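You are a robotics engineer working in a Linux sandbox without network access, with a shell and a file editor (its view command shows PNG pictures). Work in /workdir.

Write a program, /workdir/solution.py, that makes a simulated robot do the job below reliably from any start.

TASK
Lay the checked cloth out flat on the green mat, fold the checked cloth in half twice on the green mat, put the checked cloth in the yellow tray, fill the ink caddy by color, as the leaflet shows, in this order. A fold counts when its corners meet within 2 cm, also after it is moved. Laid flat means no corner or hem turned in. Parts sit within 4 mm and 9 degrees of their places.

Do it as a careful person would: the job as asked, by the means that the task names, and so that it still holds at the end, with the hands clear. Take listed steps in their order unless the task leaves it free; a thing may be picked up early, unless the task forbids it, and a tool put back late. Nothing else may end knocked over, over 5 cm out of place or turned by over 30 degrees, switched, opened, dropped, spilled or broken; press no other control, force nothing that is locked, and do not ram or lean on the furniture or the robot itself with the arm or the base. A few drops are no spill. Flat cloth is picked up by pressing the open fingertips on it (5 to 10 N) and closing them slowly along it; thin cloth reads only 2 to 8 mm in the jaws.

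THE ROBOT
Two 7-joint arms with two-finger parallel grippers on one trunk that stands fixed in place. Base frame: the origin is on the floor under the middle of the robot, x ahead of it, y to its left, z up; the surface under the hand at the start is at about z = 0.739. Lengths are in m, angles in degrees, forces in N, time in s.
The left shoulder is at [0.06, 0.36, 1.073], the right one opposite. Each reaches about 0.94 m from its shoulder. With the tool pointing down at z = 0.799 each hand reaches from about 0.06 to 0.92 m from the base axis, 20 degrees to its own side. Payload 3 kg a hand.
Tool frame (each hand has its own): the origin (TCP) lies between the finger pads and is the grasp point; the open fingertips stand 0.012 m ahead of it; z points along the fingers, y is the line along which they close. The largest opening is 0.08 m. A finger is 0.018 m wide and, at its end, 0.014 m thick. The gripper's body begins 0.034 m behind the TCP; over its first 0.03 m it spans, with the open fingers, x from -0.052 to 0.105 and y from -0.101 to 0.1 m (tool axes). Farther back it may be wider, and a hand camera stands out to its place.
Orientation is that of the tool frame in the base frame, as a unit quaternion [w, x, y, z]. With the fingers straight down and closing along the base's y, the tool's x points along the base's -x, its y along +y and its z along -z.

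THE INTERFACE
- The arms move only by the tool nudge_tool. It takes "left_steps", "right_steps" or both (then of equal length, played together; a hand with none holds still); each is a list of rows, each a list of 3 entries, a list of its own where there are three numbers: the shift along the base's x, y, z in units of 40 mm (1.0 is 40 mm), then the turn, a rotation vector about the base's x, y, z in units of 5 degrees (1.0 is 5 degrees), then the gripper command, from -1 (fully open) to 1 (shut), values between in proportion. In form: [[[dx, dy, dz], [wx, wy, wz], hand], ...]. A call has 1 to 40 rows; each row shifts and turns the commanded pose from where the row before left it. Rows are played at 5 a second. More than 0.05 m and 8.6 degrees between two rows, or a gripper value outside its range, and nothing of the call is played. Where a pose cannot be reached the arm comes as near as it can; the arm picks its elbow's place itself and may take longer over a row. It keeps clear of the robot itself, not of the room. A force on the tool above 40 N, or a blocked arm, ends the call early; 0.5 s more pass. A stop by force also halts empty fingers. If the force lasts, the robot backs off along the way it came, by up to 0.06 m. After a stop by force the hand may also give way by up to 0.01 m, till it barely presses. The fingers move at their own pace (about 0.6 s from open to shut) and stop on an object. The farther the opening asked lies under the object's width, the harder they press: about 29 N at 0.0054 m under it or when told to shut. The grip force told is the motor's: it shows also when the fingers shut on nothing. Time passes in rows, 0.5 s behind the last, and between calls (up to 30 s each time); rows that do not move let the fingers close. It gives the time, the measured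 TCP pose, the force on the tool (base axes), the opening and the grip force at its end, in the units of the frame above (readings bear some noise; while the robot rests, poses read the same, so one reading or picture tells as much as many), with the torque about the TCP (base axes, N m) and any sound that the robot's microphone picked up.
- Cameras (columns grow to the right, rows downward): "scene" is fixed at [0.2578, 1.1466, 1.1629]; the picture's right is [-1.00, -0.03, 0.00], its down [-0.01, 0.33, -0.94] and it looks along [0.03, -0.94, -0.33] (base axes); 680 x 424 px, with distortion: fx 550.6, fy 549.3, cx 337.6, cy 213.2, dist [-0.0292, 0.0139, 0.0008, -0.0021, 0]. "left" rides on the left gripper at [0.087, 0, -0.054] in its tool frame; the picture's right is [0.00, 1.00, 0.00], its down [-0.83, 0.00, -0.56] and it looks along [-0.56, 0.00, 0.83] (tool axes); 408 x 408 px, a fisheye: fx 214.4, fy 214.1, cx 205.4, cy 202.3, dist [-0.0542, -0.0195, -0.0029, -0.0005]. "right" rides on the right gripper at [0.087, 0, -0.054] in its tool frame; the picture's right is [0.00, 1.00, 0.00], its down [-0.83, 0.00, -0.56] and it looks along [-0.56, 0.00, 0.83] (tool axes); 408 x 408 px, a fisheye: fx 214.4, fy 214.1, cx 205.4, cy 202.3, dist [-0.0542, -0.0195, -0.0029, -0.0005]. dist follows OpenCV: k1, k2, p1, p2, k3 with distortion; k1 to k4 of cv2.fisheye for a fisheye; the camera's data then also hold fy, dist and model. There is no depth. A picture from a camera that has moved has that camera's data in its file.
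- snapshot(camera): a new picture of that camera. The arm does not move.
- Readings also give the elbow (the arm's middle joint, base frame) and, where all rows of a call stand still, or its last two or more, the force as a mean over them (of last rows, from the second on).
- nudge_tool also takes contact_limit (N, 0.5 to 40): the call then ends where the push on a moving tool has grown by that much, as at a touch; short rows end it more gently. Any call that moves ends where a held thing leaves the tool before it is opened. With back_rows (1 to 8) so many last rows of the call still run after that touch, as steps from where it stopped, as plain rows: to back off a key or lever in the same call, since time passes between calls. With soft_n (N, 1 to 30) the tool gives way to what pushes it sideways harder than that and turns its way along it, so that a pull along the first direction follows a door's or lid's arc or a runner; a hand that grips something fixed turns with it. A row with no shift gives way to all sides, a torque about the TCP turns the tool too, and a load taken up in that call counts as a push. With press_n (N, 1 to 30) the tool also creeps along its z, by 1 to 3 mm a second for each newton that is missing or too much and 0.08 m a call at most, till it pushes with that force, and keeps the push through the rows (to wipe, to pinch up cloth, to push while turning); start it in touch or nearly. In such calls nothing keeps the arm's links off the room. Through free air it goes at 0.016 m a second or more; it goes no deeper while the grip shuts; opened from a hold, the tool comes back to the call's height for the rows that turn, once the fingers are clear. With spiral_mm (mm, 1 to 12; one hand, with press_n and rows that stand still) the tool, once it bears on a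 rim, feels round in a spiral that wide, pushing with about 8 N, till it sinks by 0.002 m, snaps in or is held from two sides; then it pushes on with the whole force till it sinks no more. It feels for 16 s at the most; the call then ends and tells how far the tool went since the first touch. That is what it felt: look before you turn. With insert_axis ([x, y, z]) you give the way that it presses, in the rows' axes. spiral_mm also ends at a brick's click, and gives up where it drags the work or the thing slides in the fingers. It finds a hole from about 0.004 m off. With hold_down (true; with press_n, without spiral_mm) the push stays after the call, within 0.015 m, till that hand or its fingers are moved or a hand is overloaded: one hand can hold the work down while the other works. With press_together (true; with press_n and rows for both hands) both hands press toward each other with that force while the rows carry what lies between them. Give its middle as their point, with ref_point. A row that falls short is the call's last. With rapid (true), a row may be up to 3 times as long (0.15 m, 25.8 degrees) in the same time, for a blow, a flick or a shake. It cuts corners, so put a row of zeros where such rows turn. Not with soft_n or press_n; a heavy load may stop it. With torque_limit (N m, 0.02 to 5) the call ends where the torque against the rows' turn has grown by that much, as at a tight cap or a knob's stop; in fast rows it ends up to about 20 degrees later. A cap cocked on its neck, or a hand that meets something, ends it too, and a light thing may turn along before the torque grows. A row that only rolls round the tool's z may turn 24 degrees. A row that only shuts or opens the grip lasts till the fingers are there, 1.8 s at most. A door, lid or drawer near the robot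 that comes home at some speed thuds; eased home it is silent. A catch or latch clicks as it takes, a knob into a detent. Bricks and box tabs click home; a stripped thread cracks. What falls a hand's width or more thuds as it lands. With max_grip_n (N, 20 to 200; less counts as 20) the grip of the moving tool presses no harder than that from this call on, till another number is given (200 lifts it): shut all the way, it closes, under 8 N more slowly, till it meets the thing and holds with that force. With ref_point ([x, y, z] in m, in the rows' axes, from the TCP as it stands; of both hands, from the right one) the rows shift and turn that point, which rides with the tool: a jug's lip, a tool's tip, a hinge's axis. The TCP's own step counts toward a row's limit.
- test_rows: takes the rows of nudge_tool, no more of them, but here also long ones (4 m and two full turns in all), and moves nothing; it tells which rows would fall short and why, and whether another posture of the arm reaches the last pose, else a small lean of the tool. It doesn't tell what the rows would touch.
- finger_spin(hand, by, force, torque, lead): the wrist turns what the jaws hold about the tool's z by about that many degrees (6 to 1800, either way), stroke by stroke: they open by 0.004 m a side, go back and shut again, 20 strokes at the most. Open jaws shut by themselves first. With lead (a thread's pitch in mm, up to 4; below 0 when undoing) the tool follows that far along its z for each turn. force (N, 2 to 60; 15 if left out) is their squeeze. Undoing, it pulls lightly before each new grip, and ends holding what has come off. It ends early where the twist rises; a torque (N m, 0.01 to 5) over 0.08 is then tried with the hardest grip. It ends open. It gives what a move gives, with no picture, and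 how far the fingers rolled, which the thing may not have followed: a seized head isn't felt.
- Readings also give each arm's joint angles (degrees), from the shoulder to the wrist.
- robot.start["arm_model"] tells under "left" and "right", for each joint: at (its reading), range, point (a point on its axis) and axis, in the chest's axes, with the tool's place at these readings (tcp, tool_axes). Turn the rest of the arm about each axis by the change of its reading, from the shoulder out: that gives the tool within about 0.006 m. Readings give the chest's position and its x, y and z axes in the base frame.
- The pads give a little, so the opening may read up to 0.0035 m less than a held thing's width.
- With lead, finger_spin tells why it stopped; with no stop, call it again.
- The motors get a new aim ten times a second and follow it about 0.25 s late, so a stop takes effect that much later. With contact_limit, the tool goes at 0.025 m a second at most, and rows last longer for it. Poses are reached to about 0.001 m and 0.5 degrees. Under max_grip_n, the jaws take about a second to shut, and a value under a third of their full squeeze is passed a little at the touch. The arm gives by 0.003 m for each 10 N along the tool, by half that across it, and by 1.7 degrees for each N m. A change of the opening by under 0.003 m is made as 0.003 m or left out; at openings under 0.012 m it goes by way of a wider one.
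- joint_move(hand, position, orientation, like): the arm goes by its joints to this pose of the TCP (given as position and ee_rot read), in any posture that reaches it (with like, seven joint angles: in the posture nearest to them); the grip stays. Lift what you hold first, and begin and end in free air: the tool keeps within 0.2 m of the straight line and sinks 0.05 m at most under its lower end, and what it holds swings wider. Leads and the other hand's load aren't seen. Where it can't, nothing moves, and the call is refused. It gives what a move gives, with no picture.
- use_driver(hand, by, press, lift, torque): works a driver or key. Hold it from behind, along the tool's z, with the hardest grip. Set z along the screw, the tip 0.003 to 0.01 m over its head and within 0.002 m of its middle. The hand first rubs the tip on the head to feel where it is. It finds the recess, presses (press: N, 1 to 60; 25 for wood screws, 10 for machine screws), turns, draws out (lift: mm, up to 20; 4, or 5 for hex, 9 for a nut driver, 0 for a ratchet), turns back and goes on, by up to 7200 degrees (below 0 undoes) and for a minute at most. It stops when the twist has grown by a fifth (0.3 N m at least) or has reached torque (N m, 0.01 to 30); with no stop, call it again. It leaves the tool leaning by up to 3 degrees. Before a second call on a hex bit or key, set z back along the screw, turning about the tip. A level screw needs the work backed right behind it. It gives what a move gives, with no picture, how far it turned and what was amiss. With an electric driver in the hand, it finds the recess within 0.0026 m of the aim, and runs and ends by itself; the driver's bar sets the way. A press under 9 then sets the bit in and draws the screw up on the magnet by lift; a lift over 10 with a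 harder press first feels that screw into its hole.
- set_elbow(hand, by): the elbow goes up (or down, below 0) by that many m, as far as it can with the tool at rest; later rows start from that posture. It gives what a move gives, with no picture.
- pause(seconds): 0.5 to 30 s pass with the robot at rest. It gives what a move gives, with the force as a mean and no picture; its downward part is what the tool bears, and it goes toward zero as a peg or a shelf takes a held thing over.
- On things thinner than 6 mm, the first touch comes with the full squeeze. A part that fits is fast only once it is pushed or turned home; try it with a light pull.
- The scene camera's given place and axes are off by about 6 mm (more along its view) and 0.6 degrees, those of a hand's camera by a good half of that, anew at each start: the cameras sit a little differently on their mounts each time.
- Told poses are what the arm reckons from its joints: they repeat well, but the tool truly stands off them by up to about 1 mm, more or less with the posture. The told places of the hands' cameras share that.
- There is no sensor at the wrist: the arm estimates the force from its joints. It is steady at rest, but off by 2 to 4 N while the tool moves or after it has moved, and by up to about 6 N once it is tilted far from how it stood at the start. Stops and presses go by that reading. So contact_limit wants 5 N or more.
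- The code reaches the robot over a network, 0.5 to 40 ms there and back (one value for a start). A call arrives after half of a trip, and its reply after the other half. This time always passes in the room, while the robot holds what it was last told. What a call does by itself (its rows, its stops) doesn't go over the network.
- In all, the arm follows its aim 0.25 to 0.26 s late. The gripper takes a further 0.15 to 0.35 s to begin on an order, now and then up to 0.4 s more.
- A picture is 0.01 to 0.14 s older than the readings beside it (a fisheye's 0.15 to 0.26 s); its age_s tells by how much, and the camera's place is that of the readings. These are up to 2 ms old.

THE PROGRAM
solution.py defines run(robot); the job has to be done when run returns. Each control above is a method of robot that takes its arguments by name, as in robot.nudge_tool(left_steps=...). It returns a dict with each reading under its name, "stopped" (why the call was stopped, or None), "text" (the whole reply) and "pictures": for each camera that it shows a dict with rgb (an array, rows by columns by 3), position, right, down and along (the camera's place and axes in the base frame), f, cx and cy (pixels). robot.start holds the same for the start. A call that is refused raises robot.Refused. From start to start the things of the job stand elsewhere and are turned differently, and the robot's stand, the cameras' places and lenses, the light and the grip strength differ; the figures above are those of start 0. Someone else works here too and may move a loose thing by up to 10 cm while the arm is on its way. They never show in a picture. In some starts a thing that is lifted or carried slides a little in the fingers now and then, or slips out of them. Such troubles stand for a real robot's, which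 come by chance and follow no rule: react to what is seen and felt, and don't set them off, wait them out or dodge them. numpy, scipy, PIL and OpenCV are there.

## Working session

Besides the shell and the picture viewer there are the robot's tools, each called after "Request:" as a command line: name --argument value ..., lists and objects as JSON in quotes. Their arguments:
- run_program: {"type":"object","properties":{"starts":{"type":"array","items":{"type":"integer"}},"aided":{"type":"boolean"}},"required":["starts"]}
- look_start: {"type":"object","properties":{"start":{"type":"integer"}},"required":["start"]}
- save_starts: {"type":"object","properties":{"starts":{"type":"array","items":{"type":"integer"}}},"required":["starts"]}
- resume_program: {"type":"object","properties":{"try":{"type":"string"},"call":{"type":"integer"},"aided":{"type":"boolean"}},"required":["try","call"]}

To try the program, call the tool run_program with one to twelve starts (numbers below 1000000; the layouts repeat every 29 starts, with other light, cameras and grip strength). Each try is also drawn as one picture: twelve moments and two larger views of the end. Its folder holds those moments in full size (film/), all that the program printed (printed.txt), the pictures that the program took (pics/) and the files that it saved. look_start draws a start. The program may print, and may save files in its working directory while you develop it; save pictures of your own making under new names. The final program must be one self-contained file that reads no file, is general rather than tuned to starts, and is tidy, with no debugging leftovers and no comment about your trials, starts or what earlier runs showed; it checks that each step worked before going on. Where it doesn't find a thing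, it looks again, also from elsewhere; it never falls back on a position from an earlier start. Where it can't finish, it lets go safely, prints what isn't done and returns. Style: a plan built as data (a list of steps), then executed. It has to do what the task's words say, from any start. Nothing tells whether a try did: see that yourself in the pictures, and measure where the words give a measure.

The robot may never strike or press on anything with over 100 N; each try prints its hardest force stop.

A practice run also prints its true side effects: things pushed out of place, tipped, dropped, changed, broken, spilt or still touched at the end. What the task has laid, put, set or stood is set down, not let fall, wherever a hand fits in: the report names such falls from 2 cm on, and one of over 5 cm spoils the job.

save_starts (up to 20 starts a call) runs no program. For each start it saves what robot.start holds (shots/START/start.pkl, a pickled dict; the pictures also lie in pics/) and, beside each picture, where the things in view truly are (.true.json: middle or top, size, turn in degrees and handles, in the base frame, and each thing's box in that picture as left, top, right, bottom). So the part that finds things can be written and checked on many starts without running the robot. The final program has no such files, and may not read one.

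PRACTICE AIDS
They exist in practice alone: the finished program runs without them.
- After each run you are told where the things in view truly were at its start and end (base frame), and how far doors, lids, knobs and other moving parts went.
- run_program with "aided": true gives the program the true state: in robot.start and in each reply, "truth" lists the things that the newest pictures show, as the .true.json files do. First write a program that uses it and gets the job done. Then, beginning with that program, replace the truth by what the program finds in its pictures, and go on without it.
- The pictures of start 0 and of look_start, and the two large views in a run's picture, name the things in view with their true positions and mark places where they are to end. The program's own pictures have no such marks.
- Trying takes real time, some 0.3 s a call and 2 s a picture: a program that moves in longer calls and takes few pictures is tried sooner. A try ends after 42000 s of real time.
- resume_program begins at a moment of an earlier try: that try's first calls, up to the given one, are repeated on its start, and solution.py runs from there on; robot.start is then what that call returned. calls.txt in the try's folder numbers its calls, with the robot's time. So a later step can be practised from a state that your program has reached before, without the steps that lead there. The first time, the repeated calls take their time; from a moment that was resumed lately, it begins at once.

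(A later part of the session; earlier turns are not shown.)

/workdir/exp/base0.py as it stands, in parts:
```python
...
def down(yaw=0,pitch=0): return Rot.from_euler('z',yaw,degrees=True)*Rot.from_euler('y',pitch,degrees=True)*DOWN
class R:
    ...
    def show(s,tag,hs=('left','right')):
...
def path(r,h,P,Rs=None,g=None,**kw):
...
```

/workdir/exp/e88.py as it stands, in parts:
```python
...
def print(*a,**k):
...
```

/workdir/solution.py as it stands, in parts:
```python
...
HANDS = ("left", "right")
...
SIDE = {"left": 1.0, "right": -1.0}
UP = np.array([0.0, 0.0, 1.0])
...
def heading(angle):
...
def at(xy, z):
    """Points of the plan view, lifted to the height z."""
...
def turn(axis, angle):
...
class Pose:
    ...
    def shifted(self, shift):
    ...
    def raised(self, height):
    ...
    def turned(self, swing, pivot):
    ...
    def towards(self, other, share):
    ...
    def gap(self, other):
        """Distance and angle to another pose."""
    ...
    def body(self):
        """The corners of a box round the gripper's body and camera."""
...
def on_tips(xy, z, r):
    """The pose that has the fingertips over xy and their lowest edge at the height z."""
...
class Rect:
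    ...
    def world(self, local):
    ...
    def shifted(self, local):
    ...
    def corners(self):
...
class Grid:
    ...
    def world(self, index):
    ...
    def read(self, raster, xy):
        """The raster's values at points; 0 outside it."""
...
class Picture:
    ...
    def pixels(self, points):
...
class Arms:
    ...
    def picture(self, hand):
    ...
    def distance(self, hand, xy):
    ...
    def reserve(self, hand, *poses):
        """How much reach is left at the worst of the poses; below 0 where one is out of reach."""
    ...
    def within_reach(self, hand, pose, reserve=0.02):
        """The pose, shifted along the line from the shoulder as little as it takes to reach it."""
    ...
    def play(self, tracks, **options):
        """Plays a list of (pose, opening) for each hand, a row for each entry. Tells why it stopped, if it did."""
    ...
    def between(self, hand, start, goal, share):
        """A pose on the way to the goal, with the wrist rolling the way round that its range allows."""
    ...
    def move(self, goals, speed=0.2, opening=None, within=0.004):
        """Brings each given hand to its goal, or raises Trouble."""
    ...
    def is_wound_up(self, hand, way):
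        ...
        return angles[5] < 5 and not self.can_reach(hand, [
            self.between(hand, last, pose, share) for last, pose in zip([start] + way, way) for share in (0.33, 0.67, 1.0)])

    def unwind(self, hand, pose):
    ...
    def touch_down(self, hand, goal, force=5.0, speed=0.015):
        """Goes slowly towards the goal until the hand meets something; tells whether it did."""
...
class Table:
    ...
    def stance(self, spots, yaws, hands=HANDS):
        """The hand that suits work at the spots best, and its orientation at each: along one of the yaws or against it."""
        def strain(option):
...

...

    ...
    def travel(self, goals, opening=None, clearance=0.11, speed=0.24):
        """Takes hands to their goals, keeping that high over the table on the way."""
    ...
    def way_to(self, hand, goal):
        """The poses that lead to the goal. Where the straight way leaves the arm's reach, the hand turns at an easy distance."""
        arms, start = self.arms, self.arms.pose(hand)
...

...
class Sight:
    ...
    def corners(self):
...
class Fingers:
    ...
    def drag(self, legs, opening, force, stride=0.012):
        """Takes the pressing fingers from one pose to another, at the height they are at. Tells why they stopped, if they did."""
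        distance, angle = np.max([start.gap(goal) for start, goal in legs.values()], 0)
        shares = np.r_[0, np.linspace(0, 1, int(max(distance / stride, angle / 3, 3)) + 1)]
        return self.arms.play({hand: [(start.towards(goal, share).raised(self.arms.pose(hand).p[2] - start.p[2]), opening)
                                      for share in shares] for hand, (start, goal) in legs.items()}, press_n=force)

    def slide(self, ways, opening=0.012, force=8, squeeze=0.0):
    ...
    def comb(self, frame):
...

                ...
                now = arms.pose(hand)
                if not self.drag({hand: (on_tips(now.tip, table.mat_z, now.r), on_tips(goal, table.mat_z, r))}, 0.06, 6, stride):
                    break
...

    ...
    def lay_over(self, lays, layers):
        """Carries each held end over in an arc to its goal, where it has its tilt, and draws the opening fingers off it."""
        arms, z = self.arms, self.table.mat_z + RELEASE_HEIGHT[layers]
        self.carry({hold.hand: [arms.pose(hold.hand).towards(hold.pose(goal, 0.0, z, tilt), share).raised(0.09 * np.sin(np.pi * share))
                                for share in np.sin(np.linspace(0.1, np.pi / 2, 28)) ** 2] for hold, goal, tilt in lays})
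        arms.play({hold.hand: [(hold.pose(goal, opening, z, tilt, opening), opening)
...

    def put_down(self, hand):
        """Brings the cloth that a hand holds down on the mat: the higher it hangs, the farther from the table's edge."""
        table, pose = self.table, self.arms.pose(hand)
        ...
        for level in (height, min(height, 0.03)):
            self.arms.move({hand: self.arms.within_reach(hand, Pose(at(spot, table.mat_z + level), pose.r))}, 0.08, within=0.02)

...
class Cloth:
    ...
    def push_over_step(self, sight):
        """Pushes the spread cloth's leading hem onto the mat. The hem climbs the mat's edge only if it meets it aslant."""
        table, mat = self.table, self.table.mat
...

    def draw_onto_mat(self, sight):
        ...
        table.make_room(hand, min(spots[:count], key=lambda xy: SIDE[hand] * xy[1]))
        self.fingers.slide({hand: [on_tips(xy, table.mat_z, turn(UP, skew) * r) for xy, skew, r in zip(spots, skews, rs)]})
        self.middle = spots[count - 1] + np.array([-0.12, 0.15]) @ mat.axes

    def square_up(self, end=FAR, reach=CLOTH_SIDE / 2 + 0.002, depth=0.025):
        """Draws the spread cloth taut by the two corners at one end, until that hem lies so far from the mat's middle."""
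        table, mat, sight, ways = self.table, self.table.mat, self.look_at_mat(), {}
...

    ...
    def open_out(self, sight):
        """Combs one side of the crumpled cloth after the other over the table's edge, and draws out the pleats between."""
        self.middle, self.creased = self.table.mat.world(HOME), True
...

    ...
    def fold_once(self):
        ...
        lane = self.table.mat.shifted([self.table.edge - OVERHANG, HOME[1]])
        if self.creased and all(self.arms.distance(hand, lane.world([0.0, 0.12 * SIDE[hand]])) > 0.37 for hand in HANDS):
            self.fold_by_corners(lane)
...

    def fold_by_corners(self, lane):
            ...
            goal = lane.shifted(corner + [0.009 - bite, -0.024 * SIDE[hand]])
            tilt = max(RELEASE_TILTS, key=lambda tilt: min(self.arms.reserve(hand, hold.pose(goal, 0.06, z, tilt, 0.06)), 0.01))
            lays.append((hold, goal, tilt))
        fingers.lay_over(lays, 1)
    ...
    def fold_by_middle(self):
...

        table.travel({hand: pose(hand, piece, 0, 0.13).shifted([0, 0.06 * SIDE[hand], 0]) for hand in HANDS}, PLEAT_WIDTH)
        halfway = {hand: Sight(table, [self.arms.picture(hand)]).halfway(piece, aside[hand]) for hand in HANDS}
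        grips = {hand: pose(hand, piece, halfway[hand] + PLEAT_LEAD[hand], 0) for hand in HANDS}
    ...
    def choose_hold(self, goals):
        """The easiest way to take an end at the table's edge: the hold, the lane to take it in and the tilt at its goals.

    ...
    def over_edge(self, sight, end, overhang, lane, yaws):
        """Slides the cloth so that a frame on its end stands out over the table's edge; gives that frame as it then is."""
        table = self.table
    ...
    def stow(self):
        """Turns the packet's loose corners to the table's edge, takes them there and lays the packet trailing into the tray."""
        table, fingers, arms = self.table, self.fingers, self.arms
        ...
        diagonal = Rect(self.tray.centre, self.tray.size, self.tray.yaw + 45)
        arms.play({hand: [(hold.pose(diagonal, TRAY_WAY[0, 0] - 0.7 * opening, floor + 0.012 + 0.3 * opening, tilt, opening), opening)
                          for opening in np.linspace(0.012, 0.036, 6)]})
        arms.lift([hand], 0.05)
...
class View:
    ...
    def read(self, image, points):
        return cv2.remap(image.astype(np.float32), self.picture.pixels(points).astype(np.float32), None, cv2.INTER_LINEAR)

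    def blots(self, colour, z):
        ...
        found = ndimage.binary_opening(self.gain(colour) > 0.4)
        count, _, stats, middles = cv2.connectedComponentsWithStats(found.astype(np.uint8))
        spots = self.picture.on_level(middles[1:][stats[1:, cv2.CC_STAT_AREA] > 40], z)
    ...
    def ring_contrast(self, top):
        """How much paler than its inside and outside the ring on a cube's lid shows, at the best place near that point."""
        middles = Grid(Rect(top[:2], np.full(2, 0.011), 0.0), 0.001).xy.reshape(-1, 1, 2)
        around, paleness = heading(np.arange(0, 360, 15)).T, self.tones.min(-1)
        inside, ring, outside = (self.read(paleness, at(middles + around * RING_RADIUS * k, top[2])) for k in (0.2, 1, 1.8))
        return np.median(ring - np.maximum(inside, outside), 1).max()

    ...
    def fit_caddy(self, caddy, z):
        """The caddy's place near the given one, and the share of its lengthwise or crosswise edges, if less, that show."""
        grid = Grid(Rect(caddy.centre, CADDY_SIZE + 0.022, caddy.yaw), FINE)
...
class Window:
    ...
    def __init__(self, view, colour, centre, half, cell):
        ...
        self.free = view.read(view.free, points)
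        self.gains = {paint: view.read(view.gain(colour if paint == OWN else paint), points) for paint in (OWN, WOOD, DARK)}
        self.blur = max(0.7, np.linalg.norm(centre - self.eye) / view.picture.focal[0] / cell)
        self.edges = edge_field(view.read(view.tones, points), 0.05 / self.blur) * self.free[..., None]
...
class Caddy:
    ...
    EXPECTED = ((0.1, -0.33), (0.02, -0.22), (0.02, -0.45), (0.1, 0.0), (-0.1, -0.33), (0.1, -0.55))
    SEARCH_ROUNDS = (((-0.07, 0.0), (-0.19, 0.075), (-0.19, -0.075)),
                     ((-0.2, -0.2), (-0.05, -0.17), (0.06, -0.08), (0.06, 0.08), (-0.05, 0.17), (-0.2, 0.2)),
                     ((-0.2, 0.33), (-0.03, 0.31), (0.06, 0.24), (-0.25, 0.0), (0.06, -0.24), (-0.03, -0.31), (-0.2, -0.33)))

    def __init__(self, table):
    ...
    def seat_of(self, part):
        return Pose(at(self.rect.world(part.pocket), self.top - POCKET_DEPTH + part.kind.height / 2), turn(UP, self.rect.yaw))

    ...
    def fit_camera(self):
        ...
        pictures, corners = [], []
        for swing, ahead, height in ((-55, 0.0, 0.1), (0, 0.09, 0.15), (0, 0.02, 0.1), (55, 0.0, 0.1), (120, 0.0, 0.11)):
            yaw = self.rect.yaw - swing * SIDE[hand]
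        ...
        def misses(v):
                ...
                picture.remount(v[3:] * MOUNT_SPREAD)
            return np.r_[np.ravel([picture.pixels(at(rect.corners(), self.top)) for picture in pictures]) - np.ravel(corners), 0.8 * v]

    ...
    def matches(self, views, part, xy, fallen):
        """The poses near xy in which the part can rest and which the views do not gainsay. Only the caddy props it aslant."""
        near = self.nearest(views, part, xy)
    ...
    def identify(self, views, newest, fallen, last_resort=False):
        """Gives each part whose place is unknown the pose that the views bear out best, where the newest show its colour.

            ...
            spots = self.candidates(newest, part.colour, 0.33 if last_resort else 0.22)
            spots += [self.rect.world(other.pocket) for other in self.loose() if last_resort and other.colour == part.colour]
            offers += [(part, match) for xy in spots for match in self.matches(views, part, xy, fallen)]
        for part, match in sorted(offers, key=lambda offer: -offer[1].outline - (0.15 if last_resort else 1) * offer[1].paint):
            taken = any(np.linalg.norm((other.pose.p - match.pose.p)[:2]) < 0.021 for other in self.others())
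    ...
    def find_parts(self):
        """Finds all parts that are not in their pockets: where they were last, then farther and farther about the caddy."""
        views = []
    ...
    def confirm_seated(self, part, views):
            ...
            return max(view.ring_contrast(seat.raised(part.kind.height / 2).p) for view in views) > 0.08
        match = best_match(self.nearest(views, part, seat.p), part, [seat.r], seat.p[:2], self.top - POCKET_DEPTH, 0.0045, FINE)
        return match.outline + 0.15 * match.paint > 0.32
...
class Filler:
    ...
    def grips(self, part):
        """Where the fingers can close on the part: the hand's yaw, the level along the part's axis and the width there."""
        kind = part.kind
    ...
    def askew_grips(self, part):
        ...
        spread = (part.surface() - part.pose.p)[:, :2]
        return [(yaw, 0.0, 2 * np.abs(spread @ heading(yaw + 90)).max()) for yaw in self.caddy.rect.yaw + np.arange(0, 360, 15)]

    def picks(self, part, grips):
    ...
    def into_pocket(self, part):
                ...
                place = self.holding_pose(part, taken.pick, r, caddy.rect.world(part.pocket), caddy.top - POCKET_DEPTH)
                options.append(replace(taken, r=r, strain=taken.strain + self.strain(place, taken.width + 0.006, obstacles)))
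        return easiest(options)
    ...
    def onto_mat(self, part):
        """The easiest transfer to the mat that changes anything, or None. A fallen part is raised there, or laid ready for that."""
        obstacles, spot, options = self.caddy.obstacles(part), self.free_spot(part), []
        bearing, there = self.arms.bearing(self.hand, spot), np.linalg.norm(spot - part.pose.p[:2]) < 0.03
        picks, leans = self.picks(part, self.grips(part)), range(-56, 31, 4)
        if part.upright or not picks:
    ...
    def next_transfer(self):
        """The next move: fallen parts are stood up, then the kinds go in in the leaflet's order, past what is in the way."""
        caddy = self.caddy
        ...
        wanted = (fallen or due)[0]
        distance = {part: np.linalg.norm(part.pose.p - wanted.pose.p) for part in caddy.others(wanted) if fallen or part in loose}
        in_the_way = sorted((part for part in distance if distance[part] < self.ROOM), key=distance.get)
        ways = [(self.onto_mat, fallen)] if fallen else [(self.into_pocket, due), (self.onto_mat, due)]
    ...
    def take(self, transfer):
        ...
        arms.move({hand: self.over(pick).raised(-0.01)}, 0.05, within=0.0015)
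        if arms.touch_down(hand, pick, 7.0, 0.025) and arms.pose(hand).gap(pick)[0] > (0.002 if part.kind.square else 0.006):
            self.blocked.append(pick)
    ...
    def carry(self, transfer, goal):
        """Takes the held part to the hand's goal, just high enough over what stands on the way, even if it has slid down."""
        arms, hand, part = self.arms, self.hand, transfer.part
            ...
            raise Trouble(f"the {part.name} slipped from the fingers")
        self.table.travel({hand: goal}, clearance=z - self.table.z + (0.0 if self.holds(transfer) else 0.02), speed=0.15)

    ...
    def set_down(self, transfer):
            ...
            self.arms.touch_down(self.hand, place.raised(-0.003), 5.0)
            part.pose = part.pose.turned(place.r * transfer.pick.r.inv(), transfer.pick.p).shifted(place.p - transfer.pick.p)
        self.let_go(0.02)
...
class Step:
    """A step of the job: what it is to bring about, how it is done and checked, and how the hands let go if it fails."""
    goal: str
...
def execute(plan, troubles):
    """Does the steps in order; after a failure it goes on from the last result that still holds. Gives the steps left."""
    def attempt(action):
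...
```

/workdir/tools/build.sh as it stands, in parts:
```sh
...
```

```bash
cd /workdir && cp -r src src_bak_1600 && cp solution.py /tmp/before.py && cat > /tmp/wrap.py <<'EOF'
import sys; sys.path.insert(0,'tools')
from ed import *
sub('30','''            self.between(hand, last, pose, share) for last, pose in zip([start] + way, way) for share in (0.33, 0.67, 1.0)])''',
'''            self.between(hand, last, pose, share)
            for last, pose in zip([start] + way, way) for share in (0.33, 0.67, 1.0)])''')
sub('40',"The hand that suits work at the spots best, and its orientation at each: along one of the yaws or against it.",
"The best hand for work at the spots, and its orientation at each: along one of the yaws or against it.")
sub('40',"The poses that lead to the goal. Where the straight way leaves the arm's reach, the hand turns at an easy distance.",
"The poses that lead to the goal. If the straight way is out of reach, the hand turns at an easy distance.")
sub('60',"Takes the pressing fingers from one pose to another, at the height they are at. Tells why they stopped, if they did.",
"Takes the pressing fingers level from one pose to another. Tells why they stopped, if they did.")
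sub('60','''        return self.arms.play({hand: [(start.towards(goal, share).raised(self.arms.pose(hand).p[2] - start.p[2]), opening)
                                      for share in shares] for hand, (start, goal) in legs.items()}, press_n=force)''',
'''        return self.arms.play({
            hand: [(start.towards(goal, share).raised(self.arms.pose(hand).p[2] - start.p[2]), opening)
                   for share in shares] for hand, (start, goal) in legs.items()}, press_n=force)''')
sub('60','''                if not self.drag({hand: (on_tips(now.tip, table.mat_z, now.r), on_tips(goal, table.mat_z, r))}, 0.06, 6, stride):''',
'''                leg = on_tips(now.tip, table.mat_z, now.r), on_tips(goal, table.mat_z, r)
                if not self.drag({hand: leg}, 0.06, 6, stride):''')
sub('60',"Carries each held end over in an arc to its goal, where it has its tilt, and draws the opening fingers off it.",
"Carries each held end over in an arc to its goal and tilt, and draws the opening fingers off it.")
sub('60','''        self.carry({hold.hand: [arms.pose(hold.hand).towards(hold.pose(goal, 0.0, z, tilt), share).raised(0.09 * np.sin(np.pi * share))
                                for share in np.sin(np.linspace(0.1, np.pi / 2, 28)) ** 2] for hold, goal, tilt in lays})''',
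'''        ends = {hold.hand: hold.pose(goal, 0.0, z, tilt) for hold, goal, tilt in lays}
        self.carry({hand: [arms.pose(hand).towards(end, share).raised(0.09 * np.sin(np.pi * share))
                           for share in np.sin(np.linspace(0.1, np.pi / 2, 28)) ** 2] for hand, end in ends.items()})''')
sub('60',"Brings the cloth that a hand holds down on the mat: the higher it hangs, the farther from the table's edge.",
"Brings the held cloth down on the mat: the higher it hangs, the farther from the table's edge.")
sub('60','''            self.arms.move({hand: self.arms.within_reach(hand, Pose(at(spot, table.mat_z + level), pose.r))}, 0.08, within=0.02)''',
'''            goal = self.arms.within_reach(hand, Pose(at(spot, table.mat_z + level), pose.r))
            self.arms.move({hand: goal}, 0.08, within=0.02)''')
sub('66',"Pushes the spread cloth's leading hem onto the mat. The hem climbs the mat's edge only if it meets it aslant.",
"Pushes the spread cloth's leading hem onto the mat; aslant, so that it climbs the mat's edge.")
sub('66','''        self.fingers.slide({hand: [on_tips(xy, table.mat_z, turn(UP, skew) * r) for xy, skew, r in zip(spots, skews, rs)]})''',
'''        self.fingers.slide({hand: [on_tips(xy, table.mat_z, turn(UP, skew) * r)
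                                   for xy, skew, r in zip(spots, skews, rs)]})''')
sub('66',"Draws the spread cloth taut by the two corners at one end, until that hem lies so far from the mat's middle.",
"Draws the spread cloth taut by the corners at one end, until that hem lies so far from the mat's middle.")
sub('66',"Combs one side of the crumpled cloth after the other over the table's edge, and draws out the pleats between.",
"Combs the crumpled cloth over the table's edge side by side, and draws out the pleats between.")
sub('66','''        if self.creased and all(self.arms.distance(hand, lane.world([0.0, 0.12 * SIDE[hand]])) > 0.37 for hand in HANDS):''',
'''        room = min(self.arms.distance(hand, lane.world([0.0, 0.12 * SIDE[hand]])) for hand in HANDS)
        if self.creased and room > 0.37:''')
sub('66','''            tilt = max(RELEASE_TILTS, key=lambda tilt: min(self.arms.reserve(hand, hold.pose(goal, 0.06, z, tilt, 0.06)), 0.01))''',
'''            tilt = max(RELEASE_TILTS,
                       key=lambda tilt: min(self.arms.reserve(hand, hold.pose(goal, 0.06, z, tilt, 0.06)), 0.01))''')
sub('66','''.shifted([0, 0.06 * SIDE[hand], 0]) for hand in HANDS}, PLEAT_WIDTH)''','''.shifted([0, 0.06 * SIDE[hand], 0]) for hand in HANDS},
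                     PLEAT_WIDTH)''')
sub('66',"The easiest way to take an end at the table's edge: the hold, the lane to take it in and the tilt at its goals.",
"The easiest way to take an end at the table's edge: the hold, the lane and the tilt at its goals.")
sub('66',"Slides the cloth so that a frame on its end stands out over the table's edge; gives that frame as it then is.",
"Slides the cloth so that a frame on its end stands out over the table's edge; gives that frame anew.")
sub('66',"Turns the packet's loose corners to the table's edge, takes them there and lays the packet trailing into the tray.",
"Turns the packet's loose corners to the table's edge, takes it there and lays it trailing into the tray.")
sub('66','''        arms.play({hand: [(hold.pose(diagonal, TRAY_WAY[0, 0] - 0.7 * opening, floor + 0.012 + 0.3 * opening, tilt, opening), opening)
''','''        along, z = TRAY_WAY[0, 0], floor + TRAY_WAY[0, 1]
        arms.play({hand: [(hold.pose(diagonal, along - 0.7 * opening, z + 0.3 * opening, tilt, opening), opening)
''')
sub('70','''        return cv2.remap(image.astype(np.float32), self.picture.pixels(points).astype(np.float32), None, cv2.INTER_LINEAR)''',
'''        pixels = self.picture.pixels(points).astype(np.float32)
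        return cv2.remap(image.astype(np.float32), pixels, None, cv2.INTER_LINEAR)''')
sub('70',"        count, _, stats, middles = cv2","        _, _, stats, middles = cv2")
sub('70',"How much paler than its inside and outside the ring on a cube's lid shows, at the best place near that point.",
"How much paler than its inside and outside the ring on a cube's lid shows, at best, near that point.")
sub('70','''RING_RADIUS * k, top[2])) for k in (0.2, 1, 1.8))''','''RING_RADIUS * k, top[2]))
                                 for k in (0.2, 1, 1.8))''')
sub('70',"The caddy's place near the given one, and the share of its lengthwise or crosswise edges, if less, that show.",
"The caddy's place near the given one, and the lesser share of its lengthwise and crosswise edges seen.")
sub('70','''else paint), points) for paint in (OWN, WOOD, DARK)}''','''else paint), points)
                      for paint in (OWN, WOOD, DARK)}''')
sub('80','''    SEARCH_ROUNDS = (((-0.07, 0.0), (-0.19, 0.075), (-0.19, -0.075)),
                     ((-0.2, -0.2), (-0.05, -0.17), (0.06, -0.08), (0.06, 0.08), (-0.05, 0.17), (-0.2, 0.2)),
                     ((-0.2, 0.33),''','''    SEARCH_ROUNDS = (
        ((-0.07, 0.0), (-0.19, 0.075), (-0.19, -0.075)),
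        ((-0.2, -0.2), (-0.05, -0.17), (0.06, -0.08), (0.06, 0.08), (-0.05, 0.17), (-0.2, 0.2)),
        ((-0.2, 0.33),''')
sub('80','''        return Pose(at(self.rect.world(part.pocket), self.top - POCKET_DEPTH + part.kind.height / 2), turn(UP, self.rect.yaw))''',
'''        z = self.top - POCKET_DEPTH + part.kind.height / 2
        return Pose(at(self.rect.world(part.pocket), z), turn(UP, self.rect.yaw))''')
sub('80','''        for swing, ahead, height in ((-55, 0.0, 0.1), (0, 0.09, 0.15), (0, 0.02, 0.1), (55, 0.0, 0.1), (120, 0.0, 0.11)):''',
'''        for swing, ahead, height in self.CLOSE_LOOKS:''')
sub('80','''    SEARCH_ROUNDS = (
''','''    CLOSE_LOOKS = ((-55, 0.0, 0.1), (0, 0.09, 0.15), (0, 0.02, 0.1), (55, 0.0, 0.1), (120, 0.0, 0.11))
    SEARCH_ROUNDS = (
''')
sub('80','''            return np.r_[np.ravel([picture.pixels(at(rect.corners(), self.top)) for picture in pictures]) - np.ravel(corners), 0.8 * v]''',
'''            expected = [picture.pixels(at(rect.corners(), self.top)) for picture in pictures]
            return np.r_[np.ravel(expected) - np.ravel(corners), 0.8 * v]''')
sub('80',"The poses near xy in which the part can rest and which the views do not gainsay. Only the caddy props it aslant.",
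"The poses near xy in which the part can rest and which the views allow. Only the caddy props it aslant.")
sub('80',"Gives each part whose place is unknown the pose that the views bear out best, where the newest show its colour.",
"Gives each missing part the pose that the views bear out best, where the newest show its colour.")
sub('80','''for other in self.loose() if last_resort and other.colour == part.colour]''','''for other in self.loose()
                      if last_resort and other.colour == part.colour]''')
sub('80','''        for part, match in sorted(offers, key=lambda offer: -offer[1].outline - (0.15 if last_resort else 1) * offer[1].paint):''',
'''        paint_weight = 0.15 if last_resort else 1
        for part, match in sorted(offers, key=lambda offer: -offer[1].outline - paint_weight * offer[1].paint):''')
sub('80',"Finds all parts that are not in their pockets: where they were last, then farther and farther about the caddy.",
"Finds all loose parts: where they were last, then farther and farther about the caddy.")
sub('80','''        match = best_match(self.nearest(views, part, seat.p), part, [seat.r], seat.p[:2], self.top - POCKET_DEPTH, 0.0045, FINE)''',
'''        near = self.nearest(views, part, seat.p)
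        match = best_match(near, part, [seat.r], seat.p[:2], self.top - POCKET_DEPTH, 0.0045, FINE)''')
sub('80',"Where the fingers can close on the part: the hand's yaw, the level along the part's axis and the width there.",
"Where the fingers can close on the part: the hand's yaw, the level along its axis and the width there.")
sub('80','''heading(yaw + 90)).max()) for yaw in self.caddy.rect.yaw''','''heading(yaw + 90)).max())
                for yaw in self.caddy.rect.yaw''')
sub('80','''                options.append(replace(taken, r=r, strain=taken.strain + self.strain(place, taken.width + 0.006, obstacles)))''',
'''                strain = taken.strain + self.strain(place, taken.width + 0.006, obstacles)
                options.append(replace(taken, r=r, strain=strain))''')
sub('80','''"""The easiest transfer to the mat that changes anything, or None. A fallen part is raised there, or laid ready for that."""''',
'''"""The easiest transfer to the mat that changes anything, or None.

        A fallen part is raised there, or laid ready for that.
        """''')
sub('80',"The next move: fallen parts are stood up, then the kinds go in in the leaflet's order, past what is in the way.",
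"Fallen parts are stood up, then the kinds go in in the leaflet's order. What is in the way is moved first.")
sub('80','''wanted.pose.p) for part in caddy.others(wanted) if fallen or part in loose}''','''wanted.pose.p)
                    for part in caddy.others(wanted) if fallen or part in loose}''')
sub('80','''        if arms.touch_down(hand, pick, 7.0, 0.025) and arms.pose(hand).gap(pick)[0] > (0.002 if part.kind.square else 0.006):''',
'''        leeway = 0.002 if part.kind.square else 0.006
        if arms.touch_down(hand, pick, 7.0, 0.025) and arms.pose(hand).gap(pick)[0] > leeway:''')
sub('80',"Takes the held part to the hand's goal, just high enough over what stands on the way, even if it has slid down.",
"Takes the held part to the hand's goal, just over what stands on the way, even if it has slid down.")
sub('80','''        self.table.travel({hand: goal}, clearance=z - self.table.z + (0.0 if self.holds(transfer) else 0.02), speed=0.15)''',
'''        sag = 0.0 if self.holds(transfer) else 0.02
        self.table.travel({hand: goal}, clearance=z - self.table.z + sag, speed=0.15)''')
sub('80','''            part.pose = part.pose.turned(place.r * transfer.pick.r.inv(), transfer.pick.p).shifted(place.p - transfer.pick.p)''',
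'''            swing = place.r * transfer.pick.r.inv()
            part.pose = part.pose.turned(swing, transfer.pick.p).shifted(place.p - transfer.pick.p)''')
sub('90',"A step of the job: what it is to bring about, how it is done and checked, and how the hands let go if it fails.",
"A step of the job: its goal, how it is done and checked, and how the hands let go if it fails.")
sub('90',"Does the steps in order; after a failure it goes on from the last result that still holds. Gives the steps left.",
"Does the steps in order; after a failure it goes on from the last result that holds. Gives the steps left.")
EOF
python3 /tmp/wrap.py && tools/build.sh && awk 'length>120{print FILENAME":"FNR": "$0}' src/*.py; python3 tools/unused.py
cat > /tmp/cmp.py <<'EOF'
import ast,difflib
def norm(f):
    t=ast.parse(open(f).read())
    for n in ast.walk(t):
        if isinstance(n,(ast.FunctionDef,ast.ClassDef,ast.Module)) and ast.get_docstring(n) and len(n.body)>1: n.body=n.body[1:]
    return ast.unparse(t).splitlines()
for l in difflib.unified_diff(norm('/tmp/before.py'),norm('/workdir/solution.py'),n=0,lineterm=''):
    if not l.startswith('@@'): print(l[0]+l[1:].strip()[:230])
EOF
python3 /tmp/cmp.py
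```

```text
def run 2195
longest lines [(120, 2002), (120, 1926), (120, 1445), (120, 1367), (120, 1356), (120, 967), (120, 709), (119, 1965), (119, 1946), (119, 1691), (119, 1532), (119, 1489)]
[]
---
+++
-if not self.drag({hand: (on_tips(now.tip, table.mat_z, now.r), on_tips(goal, table.mat_z, r))}, 0.06, 6, stride):
+leg = (on_tips(now.tip, table.mat_z, now.r), on_tips(goal, table.mat_z, r))
+if not self.drag({hand: leg}, 0.06, 6, stride):
-self.carry({hold.hand: [arms.pose(hold.hand).towards(hold.pose(goal, 0.0, z, tilt), share).raised(0.09 * np.sin(np.pi * share)) for share in np.sin(np.linspace(0.1, np.pi / 2, 28)) ** 2] for hold, goal, tilt in lays})
+ends = {hold.hand: hold.pose(goal, 0.0, z, tilt) for hold, goal, tilt in lays}
+self.carry({hand: [arms.pose(hand).towards(end, share).raised(0.09 * np.sin(np.pi * share)) for share in np.sin(np.linspace(0.1, np.pi / 2, 28)) ** 2] for hand, end in ends.items()})
-self.arms.move({hand: self.arms.within_reach(hand, Pose(at(spot, table.mat_z + level), pose.r))}, 0.08, within=0.02)
+goal = self.arms.within_reach(hand, Pose(at(spot, table.mat_z + level), pose.r))
+self.arms.move({hand: goal}, 0.08, within=0.02)
-if self.creased and all((self.arms.distance(hand, lane.world([0.0, 0.12 * SIDE[hand]])) > 0.37 for hand in HANDS)):
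+room = min((self.arms.distance(hand, lane.world([0.0, 0.12 * SIDE[hand]])) for hand in HANDS))
+if self.creased and room > 0.37:
-arms.play({hand: [(hold.pose(diagonal, TRAY_WAY[0, 0] - 0.7 * opening, floor + 0.012 + 0.3 * opening, tilt, opening), opening) for opening in np.linspace(0.012, 0.036, 6)]})
+along, z = (TRAY_WAY[0, 0], floor + TRAY_WAY[0, 1])
+arms.play({hand: [(hold.pose(diagonal, along - 0.7 * opening, z + 0.3 * opening, tilt, opening), opening) for opening in np.linspace(0.012, 0.036, 6)]})
-return cv2.remap(image.astype(np.float32), self.picture.pixels(points).astype(np.float32), None, cv2.INTER_LINEAR)
+pixels = self.picture.pixels(points).astype(np.float32)
+return cv2.remap(image.astype(np.float32), pixels, None, cv2.INTER_LINEAR)
-count, _, stats, middles = cv2.connectedComponentsWithStats(found.astype(np.uint8))
+_, _, stats, middles = cv2.connectedComponentsWithStats(found.astype(np.uint8))
+CLOSE_LOOKS = ((-55, 0.0, 0.1), (0, 0.09, 0.15), (0, 0.02, 0.1), (55, 0.0, 0.1), (120, 0.0, 0.11))
-return Pose(at(self.rect.world(part.pocket), self.top - POCKET_DEPTH + part.kind.height / 2), turn(UP, self.rect.yaw))
+z = self.top - POCKET_DEPTH + part.kind.height / 2
+return Pose(at(self.rect.world(part.pocket), z), turn(UP, self.rect.yaw))
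-for swing, ahead, height in ((-55, 0.0, 0.1), (0, 0.09, 0.15), (0, 0.02, 0.1), (55, 0.0, 0.1), (120, 0.0, 0.11)):
+for swing, ahead, height in self.CLOSE_LOOKS:
-return np.r_[np.ravel([picture.pixels(at(rect.corners(), self.top)) for picture in pictures]) - np.ravel(corners), 0.8 * v]
+expected = [picture.pixels(at(rect.corners(), self.top)) for picture in pictures]
+return np.r_[np.ravel(expected) - np.ravel(corners), 0.8 * v]
-for part, match in sorted(offers, key=lambda offer: -offer[1].outline - (0.15 if last_resort else 1) * offer[1].paint):
+paint_weight = 0.15 if last_resort else 1
+for part, match in sorted(offers, key=lambda offer: -offer[1].outline - paint_weight * offer[1].paint):
-match = best_match(self.nearest(views, part, seat.p), part, [seat.r], seat.p[:2], self.top - POCKET_DEPTH, 0.0045, FINE)
+near = self.nearest(views, part, seat.p)
+match = best_match(near, part, [seat.r], seat.p[:2], self.top - POCKET_DEPTH, 0.0045, FINE)
-options.append(replace(taken, r=r, strain=taken.strain + self.strain(place, taken.width + 0.006, obstacles)))
+strain = taken.strain + self.strain(place, taken.width + 0.006, obstacles)
+options.append(replace(taken, r=r, strain=strain))
-if arms.touch_down(hand, pick, 7.0, 0.025) and arms.pose(hand).gap(pick)[0] > (0.002 if part.kind.square else 0.006):
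+leeway = 0.002 if part.kind.square else 0.006
+if arms.touch_down(hand, pick, 7.0, 0.025) and arms.pose(hand).gap(pick)[0] > leeway:
-self.table.travel({hand: goal}, clearance=z - self.table.z + (0.0 if self.holds(transfer) else 0.02), speed=0.15)
+sag = 0.0 if self.holds(transfer) else 0.02
+self.table.travel({hand: goal}, clearance=z - self.table.z + sag, speed=0.15)
-part.pose = part.pose.turned(place.r * transfer.pick.r.inv(), transfer.pick.p).shifted(place.p - transfer.pick.p)
+swing = place.r * transfer.pick.r.inv()
+part.pose = part.pose.turned(swing, transfer.pick.p).shifted(place.p - transfer.pick.p)
```

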